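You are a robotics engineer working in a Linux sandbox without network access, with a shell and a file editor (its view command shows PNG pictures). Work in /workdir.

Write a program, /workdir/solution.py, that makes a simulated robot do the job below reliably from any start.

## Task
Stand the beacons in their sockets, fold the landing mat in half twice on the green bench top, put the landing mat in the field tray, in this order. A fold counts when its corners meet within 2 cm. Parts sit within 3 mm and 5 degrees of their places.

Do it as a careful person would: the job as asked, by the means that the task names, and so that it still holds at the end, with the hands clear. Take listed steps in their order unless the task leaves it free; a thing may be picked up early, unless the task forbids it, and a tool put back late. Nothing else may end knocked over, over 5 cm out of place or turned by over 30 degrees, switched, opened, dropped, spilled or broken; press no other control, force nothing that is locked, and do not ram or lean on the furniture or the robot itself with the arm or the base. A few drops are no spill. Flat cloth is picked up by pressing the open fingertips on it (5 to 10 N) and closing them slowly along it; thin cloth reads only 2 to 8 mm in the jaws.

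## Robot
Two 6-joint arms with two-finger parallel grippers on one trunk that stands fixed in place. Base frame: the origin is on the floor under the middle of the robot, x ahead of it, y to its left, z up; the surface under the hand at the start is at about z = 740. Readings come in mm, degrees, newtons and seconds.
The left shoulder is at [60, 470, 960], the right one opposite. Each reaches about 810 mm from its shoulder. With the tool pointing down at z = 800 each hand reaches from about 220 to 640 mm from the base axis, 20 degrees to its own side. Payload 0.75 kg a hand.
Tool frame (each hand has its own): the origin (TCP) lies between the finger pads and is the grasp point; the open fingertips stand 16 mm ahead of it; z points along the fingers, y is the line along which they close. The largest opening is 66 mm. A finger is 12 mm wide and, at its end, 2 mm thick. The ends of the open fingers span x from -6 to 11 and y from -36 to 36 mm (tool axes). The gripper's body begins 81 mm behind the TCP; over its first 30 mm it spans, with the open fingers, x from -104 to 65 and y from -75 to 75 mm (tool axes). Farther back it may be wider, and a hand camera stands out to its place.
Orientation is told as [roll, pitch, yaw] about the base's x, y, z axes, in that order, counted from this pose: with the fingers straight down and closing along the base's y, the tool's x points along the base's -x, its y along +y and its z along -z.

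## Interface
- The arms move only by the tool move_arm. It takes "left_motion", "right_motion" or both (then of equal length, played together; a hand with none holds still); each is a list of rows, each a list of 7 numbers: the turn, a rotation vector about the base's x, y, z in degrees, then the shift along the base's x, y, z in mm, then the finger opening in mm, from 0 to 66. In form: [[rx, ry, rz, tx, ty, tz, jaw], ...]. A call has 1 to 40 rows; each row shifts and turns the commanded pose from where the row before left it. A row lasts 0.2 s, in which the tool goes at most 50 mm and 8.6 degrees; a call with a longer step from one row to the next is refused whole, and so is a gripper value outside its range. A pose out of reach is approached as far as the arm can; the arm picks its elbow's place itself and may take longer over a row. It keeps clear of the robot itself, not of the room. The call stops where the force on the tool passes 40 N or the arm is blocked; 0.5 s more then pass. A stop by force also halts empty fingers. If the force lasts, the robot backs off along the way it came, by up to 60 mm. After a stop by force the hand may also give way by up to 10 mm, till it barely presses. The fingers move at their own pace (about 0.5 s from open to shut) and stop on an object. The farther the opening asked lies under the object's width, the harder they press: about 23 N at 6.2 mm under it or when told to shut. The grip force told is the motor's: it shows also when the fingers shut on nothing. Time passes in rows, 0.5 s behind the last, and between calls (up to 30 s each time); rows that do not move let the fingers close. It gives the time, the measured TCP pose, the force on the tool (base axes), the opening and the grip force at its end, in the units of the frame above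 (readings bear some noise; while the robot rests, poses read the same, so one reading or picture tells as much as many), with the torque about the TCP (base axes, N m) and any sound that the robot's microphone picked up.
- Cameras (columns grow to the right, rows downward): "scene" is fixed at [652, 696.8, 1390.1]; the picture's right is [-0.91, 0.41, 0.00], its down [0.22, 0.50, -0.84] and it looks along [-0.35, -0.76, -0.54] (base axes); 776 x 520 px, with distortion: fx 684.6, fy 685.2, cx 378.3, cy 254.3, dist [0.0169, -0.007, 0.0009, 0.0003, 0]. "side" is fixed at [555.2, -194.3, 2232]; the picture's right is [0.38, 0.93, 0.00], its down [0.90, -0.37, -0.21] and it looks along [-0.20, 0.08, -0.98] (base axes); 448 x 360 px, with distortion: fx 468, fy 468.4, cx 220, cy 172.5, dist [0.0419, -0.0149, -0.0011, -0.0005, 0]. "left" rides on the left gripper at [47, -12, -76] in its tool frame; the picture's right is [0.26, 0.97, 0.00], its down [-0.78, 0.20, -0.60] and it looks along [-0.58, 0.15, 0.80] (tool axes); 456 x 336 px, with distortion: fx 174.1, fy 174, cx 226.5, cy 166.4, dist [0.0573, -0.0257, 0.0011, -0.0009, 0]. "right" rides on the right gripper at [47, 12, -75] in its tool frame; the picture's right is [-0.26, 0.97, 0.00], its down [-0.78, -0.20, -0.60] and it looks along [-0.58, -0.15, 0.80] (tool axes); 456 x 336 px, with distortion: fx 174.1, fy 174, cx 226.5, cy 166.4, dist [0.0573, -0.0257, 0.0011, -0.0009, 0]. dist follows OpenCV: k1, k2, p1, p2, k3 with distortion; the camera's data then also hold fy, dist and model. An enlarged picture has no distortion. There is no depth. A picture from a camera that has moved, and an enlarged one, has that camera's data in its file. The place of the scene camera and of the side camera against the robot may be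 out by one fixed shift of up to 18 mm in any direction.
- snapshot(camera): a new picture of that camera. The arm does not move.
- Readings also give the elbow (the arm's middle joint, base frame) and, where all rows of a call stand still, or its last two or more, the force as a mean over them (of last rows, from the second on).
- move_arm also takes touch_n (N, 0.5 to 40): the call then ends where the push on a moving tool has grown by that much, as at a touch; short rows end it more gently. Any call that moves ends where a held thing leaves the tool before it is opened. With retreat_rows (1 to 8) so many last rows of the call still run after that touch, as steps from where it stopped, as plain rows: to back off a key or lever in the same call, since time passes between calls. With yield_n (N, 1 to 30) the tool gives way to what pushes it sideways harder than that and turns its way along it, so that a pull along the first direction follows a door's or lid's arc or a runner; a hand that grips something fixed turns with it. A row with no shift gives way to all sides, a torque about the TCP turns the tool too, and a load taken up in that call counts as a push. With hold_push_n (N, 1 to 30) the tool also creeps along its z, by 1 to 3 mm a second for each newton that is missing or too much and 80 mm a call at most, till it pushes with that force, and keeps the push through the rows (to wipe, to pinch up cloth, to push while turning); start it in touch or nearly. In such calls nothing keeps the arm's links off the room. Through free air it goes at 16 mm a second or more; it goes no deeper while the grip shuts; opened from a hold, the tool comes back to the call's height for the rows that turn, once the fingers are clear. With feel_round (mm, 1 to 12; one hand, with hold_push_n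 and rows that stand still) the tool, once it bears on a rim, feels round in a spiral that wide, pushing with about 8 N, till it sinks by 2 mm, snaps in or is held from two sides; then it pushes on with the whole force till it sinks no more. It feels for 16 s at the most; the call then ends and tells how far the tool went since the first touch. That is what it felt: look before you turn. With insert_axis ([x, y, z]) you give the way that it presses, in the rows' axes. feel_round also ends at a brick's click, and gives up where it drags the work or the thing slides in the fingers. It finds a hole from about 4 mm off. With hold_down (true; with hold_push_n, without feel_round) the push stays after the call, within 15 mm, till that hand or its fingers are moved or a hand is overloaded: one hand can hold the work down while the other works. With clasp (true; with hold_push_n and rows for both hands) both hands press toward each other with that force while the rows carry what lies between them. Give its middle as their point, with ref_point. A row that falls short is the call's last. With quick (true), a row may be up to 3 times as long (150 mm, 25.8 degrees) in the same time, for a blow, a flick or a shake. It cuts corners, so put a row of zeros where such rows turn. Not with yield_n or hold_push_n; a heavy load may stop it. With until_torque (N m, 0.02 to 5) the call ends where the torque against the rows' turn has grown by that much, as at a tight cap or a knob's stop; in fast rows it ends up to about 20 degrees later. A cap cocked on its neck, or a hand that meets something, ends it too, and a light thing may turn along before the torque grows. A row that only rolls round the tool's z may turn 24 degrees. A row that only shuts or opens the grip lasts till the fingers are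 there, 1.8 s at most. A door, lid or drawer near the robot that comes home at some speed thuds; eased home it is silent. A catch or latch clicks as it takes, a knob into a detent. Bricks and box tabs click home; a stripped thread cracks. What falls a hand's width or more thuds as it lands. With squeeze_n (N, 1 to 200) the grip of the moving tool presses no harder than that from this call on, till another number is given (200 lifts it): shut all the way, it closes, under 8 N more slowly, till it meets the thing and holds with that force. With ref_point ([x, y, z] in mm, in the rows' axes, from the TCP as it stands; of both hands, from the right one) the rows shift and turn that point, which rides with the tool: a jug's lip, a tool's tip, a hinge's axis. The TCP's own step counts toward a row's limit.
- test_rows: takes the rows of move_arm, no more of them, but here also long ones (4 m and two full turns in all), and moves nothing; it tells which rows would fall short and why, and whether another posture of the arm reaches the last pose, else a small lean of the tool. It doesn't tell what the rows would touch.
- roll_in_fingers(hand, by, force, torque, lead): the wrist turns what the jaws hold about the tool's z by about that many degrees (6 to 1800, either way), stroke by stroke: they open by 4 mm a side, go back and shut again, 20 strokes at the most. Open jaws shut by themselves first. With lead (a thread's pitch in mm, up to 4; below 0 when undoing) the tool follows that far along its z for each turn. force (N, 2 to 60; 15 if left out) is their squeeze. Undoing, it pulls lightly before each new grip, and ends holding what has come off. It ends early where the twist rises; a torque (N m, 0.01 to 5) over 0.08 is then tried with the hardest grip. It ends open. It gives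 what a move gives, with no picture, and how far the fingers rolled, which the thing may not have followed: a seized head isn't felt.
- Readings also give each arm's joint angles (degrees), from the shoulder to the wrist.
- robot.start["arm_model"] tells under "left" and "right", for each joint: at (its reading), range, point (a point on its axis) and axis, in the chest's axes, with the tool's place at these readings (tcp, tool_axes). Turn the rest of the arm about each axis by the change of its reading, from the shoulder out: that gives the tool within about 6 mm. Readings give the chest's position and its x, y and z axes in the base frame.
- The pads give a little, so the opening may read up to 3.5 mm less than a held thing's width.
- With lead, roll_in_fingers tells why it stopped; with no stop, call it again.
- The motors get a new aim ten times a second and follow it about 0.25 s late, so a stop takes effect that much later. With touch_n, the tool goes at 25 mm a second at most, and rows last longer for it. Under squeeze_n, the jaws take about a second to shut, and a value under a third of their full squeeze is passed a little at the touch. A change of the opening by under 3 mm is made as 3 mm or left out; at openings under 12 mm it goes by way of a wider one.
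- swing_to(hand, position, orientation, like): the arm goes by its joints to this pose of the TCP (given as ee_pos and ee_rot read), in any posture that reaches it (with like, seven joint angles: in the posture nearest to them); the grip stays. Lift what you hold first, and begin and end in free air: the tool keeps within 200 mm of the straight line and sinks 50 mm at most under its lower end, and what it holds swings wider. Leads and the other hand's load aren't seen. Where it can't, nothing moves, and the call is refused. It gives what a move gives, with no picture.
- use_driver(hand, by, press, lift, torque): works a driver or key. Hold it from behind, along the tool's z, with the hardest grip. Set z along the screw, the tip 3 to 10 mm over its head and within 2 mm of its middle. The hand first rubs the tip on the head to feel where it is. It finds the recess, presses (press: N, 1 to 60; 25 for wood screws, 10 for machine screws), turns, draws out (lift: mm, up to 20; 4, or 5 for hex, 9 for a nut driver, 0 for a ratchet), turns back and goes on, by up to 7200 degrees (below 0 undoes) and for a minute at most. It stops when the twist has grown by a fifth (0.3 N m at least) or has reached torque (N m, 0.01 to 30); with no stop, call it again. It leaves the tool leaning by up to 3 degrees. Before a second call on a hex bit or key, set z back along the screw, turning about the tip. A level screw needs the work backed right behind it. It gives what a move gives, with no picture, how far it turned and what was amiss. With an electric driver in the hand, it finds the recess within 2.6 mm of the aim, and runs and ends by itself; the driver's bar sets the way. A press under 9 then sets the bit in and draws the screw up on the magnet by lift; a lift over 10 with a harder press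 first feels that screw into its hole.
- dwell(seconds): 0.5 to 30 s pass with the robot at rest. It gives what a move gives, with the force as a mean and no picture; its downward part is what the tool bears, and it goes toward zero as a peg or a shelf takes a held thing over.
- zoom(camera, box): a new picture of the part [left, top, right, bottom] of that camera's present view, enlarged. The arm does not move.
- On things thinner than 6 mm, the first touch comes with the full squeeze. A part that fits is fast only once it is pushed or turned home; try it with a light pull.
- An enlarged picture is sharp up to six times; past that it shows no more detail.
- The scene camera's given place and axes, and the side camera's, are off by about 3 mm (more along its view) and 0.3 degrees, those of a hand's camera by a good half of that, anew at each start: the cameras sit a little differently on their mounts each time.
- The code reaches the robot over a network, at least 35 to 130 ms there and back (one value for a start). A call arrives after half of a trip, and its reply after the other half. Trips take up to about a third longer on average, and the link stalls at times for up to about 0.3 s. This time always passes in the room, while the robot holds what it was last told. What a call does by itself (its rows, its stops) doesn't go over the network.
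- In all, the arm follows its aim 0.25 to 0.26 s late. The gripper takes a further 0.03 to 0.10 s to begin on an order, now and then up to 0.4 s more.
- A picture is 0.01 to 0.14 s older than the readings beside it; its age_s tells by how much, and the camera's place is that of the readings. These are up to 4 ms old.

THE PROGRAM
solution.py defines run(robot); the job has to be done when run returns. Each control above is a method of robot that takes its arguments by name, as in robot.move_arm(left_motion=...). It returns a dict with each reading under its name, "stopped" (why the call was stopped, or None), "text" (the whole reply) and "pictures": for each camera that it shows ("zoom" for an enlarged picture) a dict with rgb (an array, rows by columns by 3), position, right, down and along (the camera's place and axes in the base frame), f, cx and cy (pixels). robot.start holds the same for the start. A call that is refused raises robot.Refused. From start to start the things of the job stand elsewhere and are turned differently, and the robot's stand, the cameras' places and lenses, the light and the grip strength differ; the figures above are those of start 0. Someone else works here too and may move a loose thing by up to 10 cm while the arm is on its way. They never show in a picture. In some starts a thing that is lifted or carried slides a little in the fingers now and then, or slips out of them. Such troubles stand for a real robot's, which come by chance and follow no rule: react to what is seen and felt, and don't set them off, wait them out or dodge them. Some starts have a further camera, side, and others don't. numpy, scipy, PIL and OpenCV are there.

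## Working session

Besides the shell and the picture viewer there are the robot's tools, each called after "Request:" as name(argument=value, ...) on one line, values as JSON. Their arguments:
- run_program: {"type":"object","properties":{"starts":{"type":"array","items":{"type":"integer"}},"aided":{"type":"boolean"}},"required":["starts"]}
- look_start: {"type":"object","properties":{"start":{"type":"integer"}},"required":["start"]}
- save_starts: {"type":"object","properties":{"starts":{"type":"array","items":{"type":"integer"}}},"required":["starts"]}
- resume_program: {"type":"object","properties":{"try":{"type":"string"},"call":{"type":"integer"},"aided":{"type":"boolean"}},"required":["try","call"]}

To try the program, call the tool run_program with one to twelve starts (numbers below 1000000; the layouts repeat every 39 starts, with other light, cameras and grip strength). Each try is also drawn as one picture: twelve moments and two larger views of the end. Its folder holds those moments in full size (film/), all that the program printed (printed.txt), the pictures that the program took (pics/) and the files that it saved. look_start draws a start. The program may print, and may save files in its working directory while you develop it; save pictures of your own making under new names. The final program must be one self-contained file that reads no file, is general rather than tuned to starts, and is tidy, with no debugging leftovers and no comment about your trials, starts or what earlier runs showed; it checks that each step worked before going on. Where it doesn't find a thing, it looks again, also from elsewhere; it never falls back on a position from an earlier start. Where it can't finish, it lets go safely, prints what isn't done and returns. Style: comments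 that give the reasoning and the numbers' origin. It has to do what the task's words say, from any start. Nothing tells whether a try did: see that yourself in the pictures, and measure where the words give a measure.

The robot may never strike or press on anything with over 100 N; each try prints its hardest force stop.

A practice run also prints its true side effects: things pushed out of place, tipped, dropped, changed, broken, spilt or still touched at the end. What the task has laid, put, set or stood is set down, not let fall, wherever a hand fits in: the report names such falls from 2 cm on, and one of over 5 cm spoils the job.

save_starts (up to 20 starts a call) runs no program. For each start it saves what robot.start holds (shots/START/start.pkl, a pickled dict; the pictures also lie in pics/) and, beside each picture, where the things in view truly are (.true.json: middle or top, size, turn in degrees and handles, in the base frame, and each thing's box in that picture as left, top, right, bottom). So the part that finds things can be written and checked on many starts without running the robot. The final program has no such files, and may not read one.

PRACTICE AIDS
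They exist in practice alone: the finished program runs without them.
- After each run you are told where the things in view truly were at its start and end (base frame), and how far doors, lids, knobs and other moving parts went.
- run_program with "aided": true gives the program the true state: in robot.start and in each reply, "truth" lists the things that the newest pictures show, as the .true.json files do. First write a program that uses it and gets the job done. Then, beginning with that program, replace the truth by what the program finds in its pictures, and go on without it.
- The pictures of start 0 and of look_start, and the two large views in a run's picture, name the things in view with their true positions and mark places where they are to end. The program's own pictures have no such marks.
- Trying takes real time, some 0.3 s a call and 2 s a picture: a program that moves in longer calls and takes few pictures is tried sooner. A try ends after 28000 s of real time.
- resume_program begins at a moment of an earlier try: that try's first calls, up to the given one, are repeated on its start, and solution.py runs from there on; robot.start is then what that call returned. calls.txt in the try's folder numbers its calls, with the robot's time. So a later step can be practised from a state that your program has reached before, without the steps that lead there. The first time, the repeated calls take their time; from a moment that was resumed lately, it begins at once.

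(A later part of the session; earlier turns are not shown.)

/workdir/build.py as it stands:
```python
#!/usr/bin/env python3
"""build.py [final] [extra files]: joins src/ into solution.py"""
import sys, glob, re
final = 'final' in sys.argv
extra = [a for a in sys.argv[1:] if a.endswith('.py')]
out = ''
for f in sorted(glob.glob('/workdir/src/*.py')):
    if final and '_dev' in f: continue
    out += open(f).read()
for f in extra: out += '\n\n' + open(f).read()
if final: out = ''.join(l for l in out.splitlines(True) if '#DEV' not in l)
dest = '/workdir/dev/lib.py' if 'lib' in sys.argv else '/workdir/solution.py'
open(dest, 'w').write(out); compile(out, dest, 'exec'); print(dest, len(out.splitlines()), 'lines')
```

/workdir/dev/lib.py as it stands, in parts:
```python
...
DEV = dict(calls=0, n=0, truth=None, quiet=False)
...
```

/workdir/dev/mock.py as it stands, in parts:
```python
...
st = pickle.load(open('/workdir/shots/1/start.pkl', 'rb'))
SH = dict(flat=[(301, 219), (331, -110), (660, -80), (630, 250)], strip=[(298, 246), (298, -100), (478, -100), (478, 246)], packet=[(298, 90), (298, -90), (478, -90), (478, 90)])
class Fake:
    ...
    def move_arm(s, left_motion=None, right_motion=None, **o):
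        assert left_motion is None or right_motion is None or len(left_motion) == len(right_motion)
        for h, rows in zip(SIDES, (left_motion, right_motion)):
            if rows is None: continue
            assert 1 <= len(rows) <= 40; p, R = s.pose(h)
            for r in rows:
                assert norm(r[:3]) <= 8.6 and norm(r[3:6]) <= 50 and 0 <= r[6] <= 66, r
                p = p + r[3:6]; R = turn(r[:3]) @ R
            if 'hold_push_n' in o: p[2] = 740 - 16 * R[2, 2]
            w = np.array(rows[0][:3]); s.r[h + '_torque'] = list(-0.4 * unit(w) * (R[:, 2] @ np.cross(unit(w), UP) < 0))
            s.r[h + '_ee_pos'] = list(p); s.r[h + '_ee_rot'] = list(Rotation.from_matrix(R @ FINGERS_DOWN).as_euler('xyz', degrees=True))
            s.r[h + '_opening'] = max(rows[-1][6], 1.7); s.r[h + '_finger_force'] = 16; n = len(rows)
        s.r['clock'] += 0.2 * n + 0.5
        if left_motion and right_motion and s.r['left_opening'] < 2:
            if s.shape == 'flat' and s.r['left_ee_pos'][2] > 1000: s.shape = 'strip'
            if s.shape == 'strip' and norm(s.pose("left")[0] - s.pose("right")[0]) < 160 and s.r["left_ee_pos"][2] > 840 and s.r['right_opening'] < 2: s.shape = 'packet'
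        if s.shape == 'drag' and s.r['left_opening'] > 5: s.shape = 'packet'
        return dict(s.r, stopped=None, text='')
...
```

```bash
cd /workdir && python3 - <<'E'
s=open('dev/mock.py').read()
s=s.replace("strip=[(298, 246), (298, -100), (478, -100), (478, 246)], packet=[(298, 90), (298, -90), (478, -90), (478, 90)])","strip=[(300, 125), (300, -225), (455, -225), (455, 125)], packet=[(300, 10), (300, -130), (455, -130), (455, 10)], laid=[(268, 125), (268, -225), (590, -225), (590, 125)])")
s=s.replace("""            if s.shape == 'flat' and s.r['left_ee_pos'][2] > 1000: s.shape = 'strip'
""","""            if s.shape == 'flat' and s.r['left_ee_pos'][2] > 1000: s.shape = 'laid' if DEV.get('f1') == 'mid' else 'strip'
            if s.shape == 'laid' and s.r['left_ee_pos'][0] > 400 and 810 < s.r['left_ee_pos'][2] < 850: s.shape = 'strip'
""")
open('dev/mock.py','w').write(s)
E
./build.py dev/e25.py && python3 dev/mock.py 0 2>&1 | tail -5; grep -v '^ [0-9]' /tmp/mock/log.txt | cut -c1-200 | tail -50;  python3 dev/mock.py 1 2>&1 | tail -5; grep -v '^ [0-9]' /tmp/mock/log.txt | cut -c1-200 | tail -50
```

```text
/workdir/solution.py 1719 lines
GAVE UP the mat was not found
  fit d9 right [0.0,0.1,0.0] [0,0,0] sd[0.4,0.4,0.3,1,1,3] 95/95
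  edge d10 off -1.6
  LEVEL left z 0.0 off -1.0 [(2.8, 0), (2.1, 0), (1.4, 0), (0.7, 0), (0.0, -40)]
  LEVEL right z -0.3 off -1.0 [(2.8, 0), (2.1, 0), (1.4, 0), (0.7, 0), (0.0, -40)]
PINCH [('left', 1.7, 16, 13, [325, 207, 760]), ('right', 1.7, 16, 13, [348, -95, 760])]
  TRUE mat [[300, 125, 740], [300, -225, 740], [455, -225, 740], [455, 125, 740]] top 750 open 0.5
LAID [[300, 124, 0], [300, -225, 0], [455, -225, 0], [455, 124, 0]] tips [[290, 116, 130], [290, -215, 130]] far 349 open 0.5
HANG1 [[300, 124, 0], [300, -225, 0], [455, -225, 0], [455, 124, 0]] tips [[232, 115, 365], [232, -215, 365]] far 349 open 0.5
HALF [[300, 124, 0], [300, -225, 0], [455, -225, 0], [455, 124, 0]] tips [[510, 115, 150], [510, -215, 150]] far 349 open 0.5
  corner d11 [302, 125] was [300, 125]
AIM left True [302, 125] nearest true [-2, -1]
  corner d12 [301, -223] was [300, -225]
AIM right True [301, -223] nearest true [-1, -2]
  corner d13 [302, 125] was [302, 125]
AIM left True [302, 125] nearest true [-2, -1]
  corner d14 [301, -223] was [301, -223]
AIM right True [301, -223] nearest true [-1, -2]
  corner d15 [302, 125] was [302, 125]
AIM left True [302, 125] nearest true [-2, -1]
  corner d16 [301, -224] was [301, -223]
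AIM right True [301, -224] nearest true [-1, -1]
BEFORE [[300, 124, 0], [300, -225, 0], [455, -225, 0], [455, 124, 0]] tips [[306, 112, 8], [305, -211, 8]] far 349 open 0.5
mat [[455, -223], [455, 123], [301, 123], [301, -223]] area 0.42 True
F1 [[300, 124, 0], [300, -225, 0], [455, -225, 0], [455, 124, 0]] tips [[235, 625, 294], [235, -625, 294]] far 349 open 0.5
FOLD1 err [-155, 0, 0] [-155, 0, 0] open 0.5
F2 holds [[327, -50], [440, -50]] [40, 0] margin 14 gap 30 spare [36, 40] stand 29 true mid [300, -51, 0] [455, -51, 0]
  fit d18 right [-0.1,-0.0,0.1] [0,0,0] sd[0.8,1.2,0.4,2,3,1] 48/51
  fit d19 right [-0.0,-0.0,-0.0] [0,0,0] sd[0.8,1.4,0.4,2,3,1] 37/39
  LEVEL right z 0.6 off -1.0 [(2.8, 0), (2.1, 0), (1.4, 0), (0.7, 0), (0.0, -40)]
PINCH [('right', 1.7, 16, 0, [440, -51, 760])]
RIDGE [[300, 124, 0], [300, -225, 0], [455, -225, 0], [455, 124, 0]] tips [[327, 150, 130], [440, -51, 28]] far 349 open 0.5
  fit d20 left_BAD [0.0,0.0,0.0] [0,0,0] sd[1.5,1.5,1.5,4,4,4] 0/4
  fit d21 left_BAD [0.0,0.0,0.0] [0,0,0] sd[1.5,1.5,1.5,4,4,4] 0/0
  LEVEL left z 0.0 off -0.7 [(2.1, 0), (1.6, 0), (1.1, 0), (0.5, 0), (-0.0, -40)]
PINCH [('left', 1.7, 16, 0, [327, -51, 760])]
BOTH [[300, 124, 0], [300, -225, 0], [455, -225, 0], [455, 124, 0]] tips [[327, -51, 20], [440, -51, 28]] far 349 open 0.5
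  TRUE mat [[435, 10, 740], [405, 0, 740], [415, -10, 740], [420, 5, 740]] top 750 open 0.5
HANG2 [[435, 9, 0], [405, -1, 0], [415, -11, 0], [420, 4, 0]] tips [[327, 60, 165], [443, 60, 165]] far 15 open 0.5
LAID2 [[435, 9, 0], [405, -1, 0], [415, -11, 0], [420, 4, 0]] tips [[327, -120, 12], [443, -120, 12]] far 15 open 0.5
mat [[453, -130], [454, 9], [302, 9], [302, -129]] area 0.17 True
F2 [[435, 9, 0], [405, -1, 0], [415, -11, 0], [420, 4, 0]] tips [[235, 625, 294], [235, -625, 294]] far 15 open 0.5
F2= [[16, 9, 0], [-14, -1, 0], [-4, -11, 0], [1, 4, 0]] at [419, 1] spread 32 flat 32 open 0.5
  fit d23 right [0.0,-0.0,0.0] [0,0,0] sd[1.1,1.2,0.9,3,2,2] 29/40
  edge d24 off -0.5
  fit d25 right [0.0,0.0,-0.0] [0,0,0] sd[1.1,1.2,1.0,3,2,2] 26/32
  edge d26 off -0.0
PINCH [('right', 1.7, 16, 0, [378, -119, 760])]
SPINE [[435, 9, 0], [405, -1, 0], [415, -11, 0], [420, 4, 0]] tips [[235, 625, 294], [378, -119, 20]] far 15 open 0.5
S0= [[16, 9, 0], [-14, -1, 0], [-4, -11, 0], [1, 4, 0]] at [419, 1] spread 32 flat 32 open 0.5
GAVE UP the mat was not found
GAVE UP fold 2
mat [[659, -78], [628, 249], [302, 217], [333, -109]] area 0.84 True
frame [0, 0] [1, -2]
BEACONS done 3.3000000000000003
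mat [[659, -78], [628, 249], [302, 217], [333, -109]] area 0.84 True
  fit d3 left [0.1,0.1,-0.0] [0,0,1] sd[0.4,0.6,0.3,1,1,3] 113/204
  corner d4 [302, 218] was [302, 217]
  fit d5 right [0.1,-0.2,-0.1] [0,0,-1] sd[0.6,0.6,0.3,2,1,4] 108/109
  corner d6 [333, -110] was [333, -109]
  fit d7 left [-0.0,-0.2,-0.0] [0,0,-1] sd[0.3,0.4,0.3,1,1,2] 103/118
  edge d8 off -0.6
  fit d9 right [0.0,0.1,0.0] [0,0,0] sd[0.4,0.4,0.3,1,1,3] 95/95
  edge d10 off -1.6
  LEVEL left z 0.0 off -1.0 [(2.8, 0), (2.1, 0), (1.4, 0), (0.7, 0), (0.0, -40)]
  LEVEL right z -0.3 off -1.0 [(2.8, 0), (2.1, 0), (1.4, 0), (0.7, 0), (0.0, -40)]
PINCH [('left', 1.7, 16, 13, [325, 207, 760]), ('right', 1.7, 16, 13, [348, -95, 760])]
  TRUE mat [[268, 125, 740], [268, -225, 740], [590, -225, 740], [590, 125, 740]] top 750 open 0.5
LAID [[268, 124, 0], [268, -225, 0], [590, -225, 0], [590, 124, 0]] tips [[290, 116, 130], [290, -215, 130]] far 349 open 0.5
BEFORE [[268, 124, 0], [268, -225, 0], [590, -225, 0], [590, 124, 0]] tips [[268, 115, 8], [268, -215, 8]] far 349 open 0.5
mat [[590, -222], [589, 123], [269, 123], [269, -223]] area 0.87 True
FLAT [[268, 124, 0], [268, -225, 0], [590, -225, 0], [590, 124, 0]] tips [[235, 625, 294], [235, -625, 294]] far 349 open 0.5
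  fit d12 left [-0.0,-0.1,0.1] [-1,0,0] sd[0.2,0.5,0.3,2,1,1] 84/126
  fit d13 right [-0.1,0.0,0.0] [0,0,0] sd[0.2,0.5,0.3,2,1,1] 83/85
  fit d14 left [-0.0,0.2,0.0] [0,0,0] sd[0.3,0.5,0.4,3,1,2] 74/104
  fit d15 right [-0.0,0.0,-0.0] [0,0,0] sd[0.3,0.4,0.4,3,1,2] 74/74
  LEVEL left z 0.5 off -1.0 [(2.8, 0), (2.1, 0), (1.4, 0), (0.7, 0), (0.0, -40)]
  LEVEL right z 0.4 off -1.0 [(2.8, 0), (2.1, 0), (1.4, 0), (0.7, 0), (0.0, -40)]
PINCH [('left', 1.7, 16, 0, [428, 111, 760]), ('right', 1.7, 16, 0, [428, -212, 760])]
  mids [429, 124, 0] [429, -225, 0]
HANG1 [[268, 124, 0], [268, -225, 0], [590, -225, 0], [590, 124, 0]] tips [[240, 113, 165], [240, -213, 165]] far 349 open 0.5
LAID1 [[268, 124, 0], [268, -225, 0], [590, -225, 0], [590, 124, 0]] tips [[435, 113, 10], [435, -213, 10]] far 349 open 0.5
mat [[559, -225], [559, 124], [269, 123], [269, -223]] area 0.78 True
F1 [[268, 124, 0], [268, -225, 0], [590, -225, 0], [590, 124, 0]] tips [[235, 625, 294], [235, -625, 294]] far 349 open 0.5
FOLD1 err [-322, 0, 0] [-322, 0, 0] open 0.5
F2 holds [[295, -50], [544, -50]] [16, 0] margin -34 gap 110 spare [34, -34] stand 27 true mid [268, -51, 0] [590, -51, 0]
  fit d17 right [0.0,0.0,0.0] [0,0,0] sd[0.7,1.1,0.6,2,3,1] 36/38
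  fit d18 right [-0.0,0.0,-0.0] [0,0,0] sd[0.7,1.2,0.7,2,3,1] 26/26
  LEVEL right z 0.5 off -1.2 [(2.8, 0), (2.1, 0), (1.4, 0), (0.7, 0), (0.0, 0), (-0.7, -40)]
PINCH [('right', 1.7, 16, 0, [544, -52, 760])]
RIDGE [[268, 124, 0], [268, -225, 0], [590, -225, 0], [590, 124, 0]] tips [[295, 150, 130], [544, -52, 28]] far 349 open 0.5
  fit d19 left_BAD [0.0,0.0,0.0] [0,0,0] sd[1.5,1.5,1.5,4,4,4] 0/0
  fit d20 left_BAD [0.0,0.0,0.0] [0,0,0] sd[1.5,1.5,1.5,4,4,4] 0/0
  LEVEL left z 0.0 off -0.9 [(2.7, 0), (2.0, 0), (1.3, 0), (0.7, 0), (-0.0, -40)]
PINCH [('left', 1.7, 16, 0, [295, -51, 760])]
BOTH [[268, 124, 0], [268, -225, 0], [590, -225, 0], [590, 124, 0]] tips [[295, -51, 20], [544, -52, 28]] far 349 open 0.5
HANG2 [[268, 124, 0], [268, -225, 0], [590, -225, 0], [590, 124, 0]] tips [[295, 60, 165], [547, 60, 165]] far 349 open 0.5
LAID2 [[268, 124, 0], [268, -225, 0], [590, -225, 0], [590, 124, 0]] tips [[295, -120, 12], [547, -120, 12]] far 349 open 0.5
mat [[559, -225], [559, 124], [269, 123], [269, -223]] area 0.78 True
F2 [[268, 124, 0], [268, -225, 0], [590, -225, 0], [590, 124, 0]] tips [[235, 625, 294], [235, -625, 294]] far 349 open 0.5
F2= [[-161, 175, 0], [-161, -175, 0], [161, -175, 0], [161, 175, 0]] at [429, -51] spread 475 flat 475 open 0.5
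GAVE UP fold 2
```

Request:
run_program(starts=[1,17,3,6,7,20,11,14,16,19,24,33], aided=true)

```text
start 1: the program ran to its end; ended at 252 s after 251 calls; force stops 0; side effects: none; picture: runs/037_start1/film.png
truly, at the start (base frame, mm): landing beacon middle [468.0, -121.0, 769.0], turned 71.0 degrees; landing beacon middle [392.0, -150.0, 769.0], turned -169.0 degrees; landing beacon middle [476.0, -273.0, 769.0], turned -33.0 degrees; landing mat middle [494.0, 86.0, 746.0], its own corners [[301.0, 219.0, 740.0], [343.0, -115.0, 753.0], [621.0, 99.0, 741.0], [659.0, 259.0, 740.0]], 81% lying open; green bench top top [548.0, -120.0, 740.0], turned -90.0 degrees; field tray top [426.0, -445.0, 744.0], turned -90.0 degrees; field tray middle [399.0, -445.0, 754.0], turned -90.0 degrees
truly, at the end (base frame, mm): landing beacon middle [274.0, -376.0, 773.0], turned 71.0 degrees; landing beacon middle [274.0, -447.0, 773.0], turned -169.0 degrees; landing beacon middle [274.0, -520.0, 773.0], turned -39.0 degrees; landing mat middle [384.0, -66.0, 748.0], its own corners [[350.0, 32.0, 751.0], [326.0, -5.0, 747.0], [275.0, -18.0, 751.0], [300.0, -11.0, 751.0]], 23% lying open; green bench top top [548.0, -120.0, 740.0], turned -90.0 degrees; field tray top [427.0, -446.0, 744.0], turned -90.0 degrees; field tray middle [400.0, -446.0, 754.0], turned -90.0 degrees
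Trying again: the beacon is not in the fingers
GAVE UP fold 2

start 17: the program ran to its end; ended at 328 s after 280 calls; force stops 0; side effects: none; picture: runs/037_start17/film.png
truly, at the start (base frame, mm): landing beacon middle [424.0, -99.0, 769.0], turned 54.0 degrees; landing beacon middle [465.0, -223.0, 769.0], turned 15.0 degrees; landing beacon middle [271.0, -117.0, 769.0], turned -71.0 degrees; landing mat middle [494.0, 101.0, 746.0], its own corners [[324.0, 262.0, 740.0], [314.0, -74.0, 753.0], [621.0, 95.0, 741.0], [683.0, 245.0, 740.0]], 81% lying open; green bench top top [548.0, -120.0, 740.0], turned -90.0 degrees; field tray top [426.0, -445.0, 744.0], turned -90.0 degrees; field tray middle [399.0, -445.0, 754.0], turned -90.0 degrees
truly, at the end (base frame, mm): landing beacon middle [274.0, -374.0, 773.0], turned 53.0 degrees; landing beacon middle [273.0, -518.0, 773.0], turned 16.0 degrees; landing beacon middle [274.0, -446.0, 773.0], turned -71.0 degrees; landing mat middle [376.0, -79.0, 751.0], its own corners [[273.0, -9.0, 740.0], [337.0, -16.0, 747.0], [380.0, 0.0, 755.0], [385.0, 13.0, 744.0]], 19% lying open; green bench top top [548.0, -120.0, 740.0], turned -90.0 degrees; field tray top [426.0, -445.0, 744.0], turned -90.0 degrees; field tray middle [399.0, -445.0, 754.0], turned -90.0 degrees
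GAVE UP fold 2

start 3: the program ran to its end; ended at 236 s after 227 calls; force stops 0; side effects: none; picture: runs/037_start3/film.png
truly, at the start (base frame, mm): landing beacon middle [329.0, -92.0, 770.0], turned -7.0 degrees; landing beacon middle [402.0, -257.0, 769.0], turned 87.0 degrees; landing beacon middle [287.0, -202.0, 769.0], turned 90.0 degrees; landing mat middle [461.0, 110.0, 746.0], its own corners [[249.0, 216.0, 740.0], [343.0, -113.0, 740.0], [581.0, 135.0, 741.0], [598.0, 306.0, 740.0]], 84% lying open; green bench top top [548.0, -120.0, 740.0], turned -90.0 degrees; field tray top [426.0, -445.0, 744.0], turned -90.0 degrees; field tray middle [399.0, -445.0, 754.0], turned -90.0 degrees
truly, at the end (base frame, mm): landing beacon middle [273.0, -373.0, 773.0], turned -7.0 degrees; landing beacon middle [273.0, -518.0, 773.0], turned 86.0 degrees; landing beacon middle [273.0, -445.0, 773.0], turned 90.0 degrees; landing mat middle [379.0, -45.0, 754.0], its own corners [[284.0, -6.0, 743.0], [300.0, -44.0, 740.0], [426.0, -6.0, 740.0], [436.0, 70.0, 783.0]], 22% lying open; green bench top top [548.0, -120.0, 740.0], turned -90.0 degrees; field tray top [426.0, -445.0, 744.0], turned -90.0 degrees; field tray middle [399.0, -445.0, 754.0], turned -90.0 degrees
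GAVE UP fold 2

start 6: the program ran to its end; ended at 315 s after 282 calls; force stops 0; side effects: none; picture: runs/037_start6/film.png
truly, at the start (base frame, mm): landing beacon middle [551.0, -129.0, 769.0], turned 43.0 degrees; landing beacon middle [634.0, -231.0, 769.0], turned -40.0 degrees; landing beacon middle [537.0, -257.0, 769.0], turned 158.0 degrees; landing mat middle [409.0, 155.0, 746.0], its own corners [[208.0, 274.0, 740.0], [273.0, -57.0, 751.0], [534.0, 176.0, 741.0], [562.0, 339.0, 740.0]], 82% lying open; green bench top top [548.0, -120.0, 740.0], turned -90.0 degrees; field tray top [426.0, -445.0, 744.0], turned -90.0 degrees; field tray middle [399.0, -445.0, 754.0], turned -90.0 degrees
truly, at the end (base frame, mm): landing beacon middle [274.0, -379.0, 773.0], turned 45.0 degrees; landing beacon middle [275.0, -452.0, 773.0], turned -38.0 degrees; landing beacon middle [276.0, -524.0, 773.0], turned 159.0 degrees; landing mat middle [388.0, -83.0, 750.0], its own corners [[274.0, -46.0, 740.0], [372.0, -68.0, 744.0], [386.0, 24.0, 740.0], [374.0, 2.0, 747.0]], 18% lying open; green bench top top [548.0, -120.0, 740.0], turned -90.0 degrees; field tray top [428.0, -449.0, 744.0], turned -89.0 degrees; field tray middle [401.0, -449.0, 754.0], turned -89.0 degrees
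GAVE UP fold 2

start 7: the program ran to its end; ended at 249 s after 236 calls; force stops 0; side effects: none; picture: runs/037_start7/film.png
truly, at the start (base frame, mm): landing beacon middle [272.0, -239.0, 769.0], turned 27.0 degrees; landing beacon middle [366.0, -99.0, 769.0], turned -70.0 degrees; landing beacon middle [423.0, -178.0, 769.0], turned 81.0 degrees; landing mat middle [480.0, 147.0, 746.0], its own corners [[300.0, 297.0, 740.0], [312.0, -40.0, 753.0], [608.0, 149.0, 741.0], [660.0, 304.0, 740.0]], 81% lying open; green bench top top [548.0, -120.0, 740.0], turned -90.0 degrees; field tray top [426.0, -445.0, 744.0], turned -90.0 degrees; field tray middle [399.0, -445.0, 754.0], turned -90.0 degrees
truly, at the end (base frame, mm): landing beacon middle [274.0, -517.0, 773.0], turned 29.0 degrees; landing beacon middle [273.0, -372.0, 773.0], turned -71.0 degrees; landing beacon middle [273.0, -444.0, 773.0], turned 80.0 degrees; landing mat middle [395.0, -73.0, 749.0], its own corners [[405.0, 36.0, 742.0], [331.0, -20.0, 755.0], [272.0, -75.0, 740.0], [393.0, 22.0, 746.0]], 22% lying open; green bench top top [548.0, -120.0, 740.0], turned -90.0 degrees; field tray top [426.0, -445.0, 744.0], turned -90.0 degrees; field tray middle [399.0, -445.0, 754.0], turned -90.0 degrees
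Trying again: the beacon is no longer where it stood
GAVE UP fold 2

start 20: the program ran to its end; ended at 393 s after 379 calls; force stops 0; side effects: none; picture: runs/037_start20/film.png
truly, at the start (base frame, mm): landing beacon middle [581.0, -246.0, 769.0], turned 111.0 degrees; landing beacon middle [480.0, -294.0, 769.0], turned 92.0 degrees; landing beacon middle [421.0, -218.0, 769.0], turned 106.0 degrees; landing mat middle [477.0, 102.0, 746.0], its own corners [[311.0, 267.0, 740.0], [294.0, -69.0, 752.0], [604.0, 93.0, 741.0], [670.0, 243.0, 740.0]], 82% lying open; green bench top top [548.0, -170.0, 740.0], turned -90.0 degrees; field tray top [426.0, -495.0, 744.0], turned -90.0 degrees; field tray middle [399.0, -495.0, 754.0], turned -90.0 degrees
truly, at the end (base frame, mm): landing beacon middle [325.0, -387.0, 773.0], turned 107.0 degrees; landing beacon middle [314.0, -531.0, 773.0], turned 86.0 degrees; landing beacon middle [320.0, -460.0, 773.0], turned 104.0 degrees; landing mat middle [383.0, -59.0, 752.0], its own corners [[317.0, 32.0, 744.0], [312.0, -15.0, 751.0], [356.0, 24.0, 744.0], [392.0, 11.0, 776.0]], 17% lying open; green bench top top [548.0, -170.0, 740.0], turned -90.0 degrees; field tray top [472.0, -471.0, 744.0], turned -94.0 degrees; field tray middle [445.0, -469.0, 754.0], turned -94.0 degrees
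Trying again: the beacon is no longer where it stood
GAVE UP fold 2

start 11: the program ran to its end; ended at 342 s after 336 calls; force stops 0; side effects: none; picture: runs/037_start11/film.png
truly, at the start (base frame, mm): landing beacon middle [335.0, -239.0, 769.0], turned 69.0 degrees; landing beacon middle [434.0, -226.0, 769.0], turned 67.0 degrees; landing beacon middle [502.0, -154.0, 769.0], turned 67.0 degrees; landing mat middle [448.0, 129.0, 746.0], its own corners [[281.0, 293.0, 740.0], [266.0, -44.0, 751.0], [574.0, 120.0, 741.0], [640.0, 271.0, 740.0]], 82% lying open; green bench top top [548.0, -120.0, 740.0], turned -90.0 degrees; field tray top [426.0, -445.0, 744.0], turned -90.0 degrees; field tray middle [399.0, -445.0, 754.0], turned -90.0 degrees
truly, at the end (base frame, mm): landing beacon middle [273.0, -516.0, 773.0], turned 69.0 degrees; landing beacon middle [273.0, -444.0, 773.0], turned 69.0 degrees; landing beacon middle [274.0, -373.0, 773.0], turned 68.0 degrees; landing mat middle [396.0, -483.0, 750.0], its own corners [[340.0, -440.0, 756.0], [366.0, -415.0, 744.0], [327.0, -429.0, 754.0], [341.0, -453.0, 744.0]], 16% lying open; green bench top top [548.0, -120.0, 740.0], turned -90.0 degrees; field tray top [426.0, -445.0, 744.0], turned -90.0 degrees; field tray middle [399.0, -445.0, 754.0], turned -90.0 degrees

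start 14: the program ran to its end; ended at 279 s after 267 calls; force stops 0; side effects: none; picture: runs/037_start14/film.png
truly, at the start (base frame, mm): landing beacon middle [407.0, -307.0, 769.0], turned -122.0 degrees; landing beacon middle [339.0, -234.0, 769.0], turned -28.0 degrees; landing beacon middle [316.0, -157.0, 769.0], turned 126.0 degrees; landing mat middle [469.0, 65.0, 746.0], its own corners [[307.0, 235.0, 740.0], [281.0, -102.0, 751.0], [596.0, 51.0, 741.0], [665.0, 204.0, 740.0]], 82% lying open; green bench top top [548.0, -170.0, 740.0], turned -90.0 degrees; field tray top [426.0, -495.0, 744.0], turned -90.0 degrees; field tray middle [399.0, -495.0, 754.0], turned -90.0 degrees
truly, at the end (base frame, mm): landing beacon middle [274.0, -568.0, 773.0], turned -123.0 degrees; landing beacon middle [274.0, -496.0, 773.0], turned -13.0 degrees; landing beacon middle [274.0, -423.0, 773.0], turned 127.0 degrees; landing mat middle [384.0, -74.0, 752.0], its own corners [[287.0, 1.0, 742.0], [309.0, -47.0, 740.0], [371.0, 19.0, 741.0], [374.0, 23.0, 740.0]], 20% lying open; green bench top top [548.0, -170.0, 740.0], turned -90.0 degrees; field tray top [427.0, -496.0, 744.0], turned -90.0 degrees; field tray middle [400.0, -496.0, 754.0], turned -90.0 degrees
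GAVE UP fold 2

start 16: the program ran to its end; ended at 472 s after 473 calls; force stops 1, the hardest at 40 N; side effects: none; picture: runs/037_start16/film.png
truly, at the start (base frame, mm): landing beacon middle [328.0, -244.0, 769.0], turned -168.0 degrees; landing beacon middle [367.0, -95.0, 769.0], turned 20.0 degrees; landing beacon middle [492.0, -114.0, 769.0], turned 45.0 degrees; landing mat middle [456.0, 183.0, 746.0], its own corners [[251.0, 296.0, 740.0], [327.0, -33.0, 752.0], [581.0, 209.0, 741.0], [603.0, 371.0, 740.0]], 82% lying open; green bench top top [548.0, -120.0, 740.0], turned -90.0 degrees; field tray top [426.0, -445.0, 744.0], turned -90.0 degrees; field tray middle [399.0, -445.0, 754.0], turned -90.0 degrees
truly, at the end (base frame, mm): landing beacon middle [256.0, -536.0, 773.0], turned -163.0 degrees; landing beacon middle [250.0, -464.0, 773.0], turned 20.0 degrees; landing beacon middle [244.0, -392.0, 773.0], turned 55.0 degrees; landing mat middle [406.0, -434.0, 751.0], its own corners [[324.0, -408.0, 757.0], [388.0, -367.0, 745.0], [382.0, -350.0, 746.0], [332.0, -361.0, 748.0]], 17% lying open; green bench top top [548.0, -120.0, 740.0], turned -90.0 degrees; field tray top [403.0, -453.0, 744.0], turned -86.0 degrees; field tray middle [376.0, -455.0, 754.0], turned -86.0 degrees

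start 19: the program ran to its end; ended at 361 s after 335 calls; force stops 0; side effects: none; picture: runs/037_start19/film.png
truly, at the start (base frame, mm): landing beacon middle [316.0, -177.0, 769.0], turned -125.0 degrees; landing beacon middle [485.0, -252.0, 769.0], turned 173.0 degrees; landing beacon middle [488.0, -166.0, 769.0], turned -165.0 degrees; landing mat middle [478.0, 93.0, 746.0], its own corners [[282.0, 221.0, 740.0], [333.0, -113.0, 753.0], [604.0, 109.0, 741.0], [638.0, 269.0, 740.0]], 81% lying open; green bench top top [548.0, -120.0, 740.0], turned -90.0 degrees; field tray top [426.0, -445.0, 744.0], turned -90.0 degrees; field tray middle [399.0, -445.0, 754.0], turned -90.0 degrees
truly, at the end (base frame, mm): landing beacon middle [275.0, -517.0, 773.0], turned -124.0 degrees; landing beacon middle [275.0, -446.0, 773.0], turned 155.0 degrees; landing beacon middle [275.0, -374.0, 773.0], turned -166.0 degrees; landing mat middle [429.0, -465.0, 750.0], its own corners [[394.0, -377.0, 744.0], [374.0, -413.0, 745.0], [386.0, -413.0, 746.0], [385.0, -403.0, 744.0]], 14% lying open; green bench top top [548.0, -120.0, 740.0], turned -90.0 degrees; field tray top [428.0, -445.0, 744.0], turned -90.0 degrees; field tray middle [401.0, -445.0, 754.0], turned -90.0 degrees

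start 24: the program ran to its end; ended at 398 s after 354 calls; force stops 1, the hardest at 49 N; side effects: none; picture: runs/037_start24/film.png
truly, at the start (base frame, mm): landing beacon middle [364.0, -251.0, 769.0], turned 166.0 degrees; landing beacon middle [421.0, -139.0, 769.0], turned 14.0 degrees; landing beacon middle [504.0, -220.0, 769.0], turned 31.0 degrees; landing mat middle [472.0, 88.0, 746.0], its own corners [[341.0, 282.0, 740.0], [258.0, -44.0, 752.0], [594.0, 55.0, 741.0], [688.0, 189.0, 740.0]], 81% lying open; green bench top top [548.0, -120.0, 740.0], turned -90.0 degrees; field tray top [426.0, -445.0, 744.0], turned -90.0 degrees; field tray middle [399.0, -445.0, 754.0], turned -90.0 degrees
truly, at the end (base frame, mm): landing beacon middle [275.0, -521.0, 773.0], turned 168.0 degrees; landing beacon middle [272.0, -377.0, 773.0], turned 136.0 degrees; landing beacon middle [273.0, -449.0, 773.0], turned 33.0 degrees; landing mat middle [370.0, -72.0, 752.0], its own corners [[292.0, -1.0, 754.0], [331.0, -85.0, 740.0], [297.0, -29.0, 742.0], [300.0, 2.0, 749.0]], 18% lying open; green bench top top [548.0, -120.0, 740.0], turned -90.0 degrees; field tray top [427.0, -445.0, 744.0], turned -89.0 degrees; field tray middle [400.0, -446.0, 754.0], turned -89.0 degrees
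GAVE UP fold 2

start 33: the program ran to its end; ended at 326 s after 289 calls; force stops 0; side effects: landing mat is still touched; picture: runs/037_start33/film.png
truly, at the start (base frame, mm): landing beacon middle [564.0, -150.0, 769.0], turned -107.0 degrees; landing beacon middle [364.0, -136.0, 769.0], turned 24.0 degrees; landing beacon middle [494.0, -253.0, 769.0], turned 145.0 degrees; landing mat middle [409.0, 142.0, 746.0], its own corners [[268.0, 329.0, 740.0], [203.0, -2.0, 751.0], [533.0, 114.0, 741.0], [620.0, 254.0, 740.0]], 81% lying open; green bench top top [548.0, -120.0, 740.0], turned -90.0 degrees; field tray top [426.0, -445.0, 744.0], turned -90.0 degrees; field tray middle [399.0, -445.0, 754.0], turned -90.0 degrees
truly, at the end (base frame, mm): landing beacon middle [272.0, -373.0, 773.0], turned -105.0 degrees; landing beacon middle [272.0, -517.0, 773.0], turned 24.0 degrees; landing beacon middle [272.0, -445.0, 773.0], turned -166.0 degrees; landing mat middle [389.0, -38.0, 761.0], its own corners [[333.0, 119.0, 740.0], [362.0, -169.0, 740.0], [421.0, -173.0, 740.0], [356.0, 85.0, 740.0]], 31% lying open; green bench top top [548.0, -120.0, 740.0], turned -90.0 degrees; field tray top [425.0, -445.0, 744.0], turned -90.0 degrees; field tray middle [398.0, -445.0, 754.0], turned -90.0 degrees
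Trying again: the beacon is no longer where it stood
GAVE UP the mat could not be pinched
```

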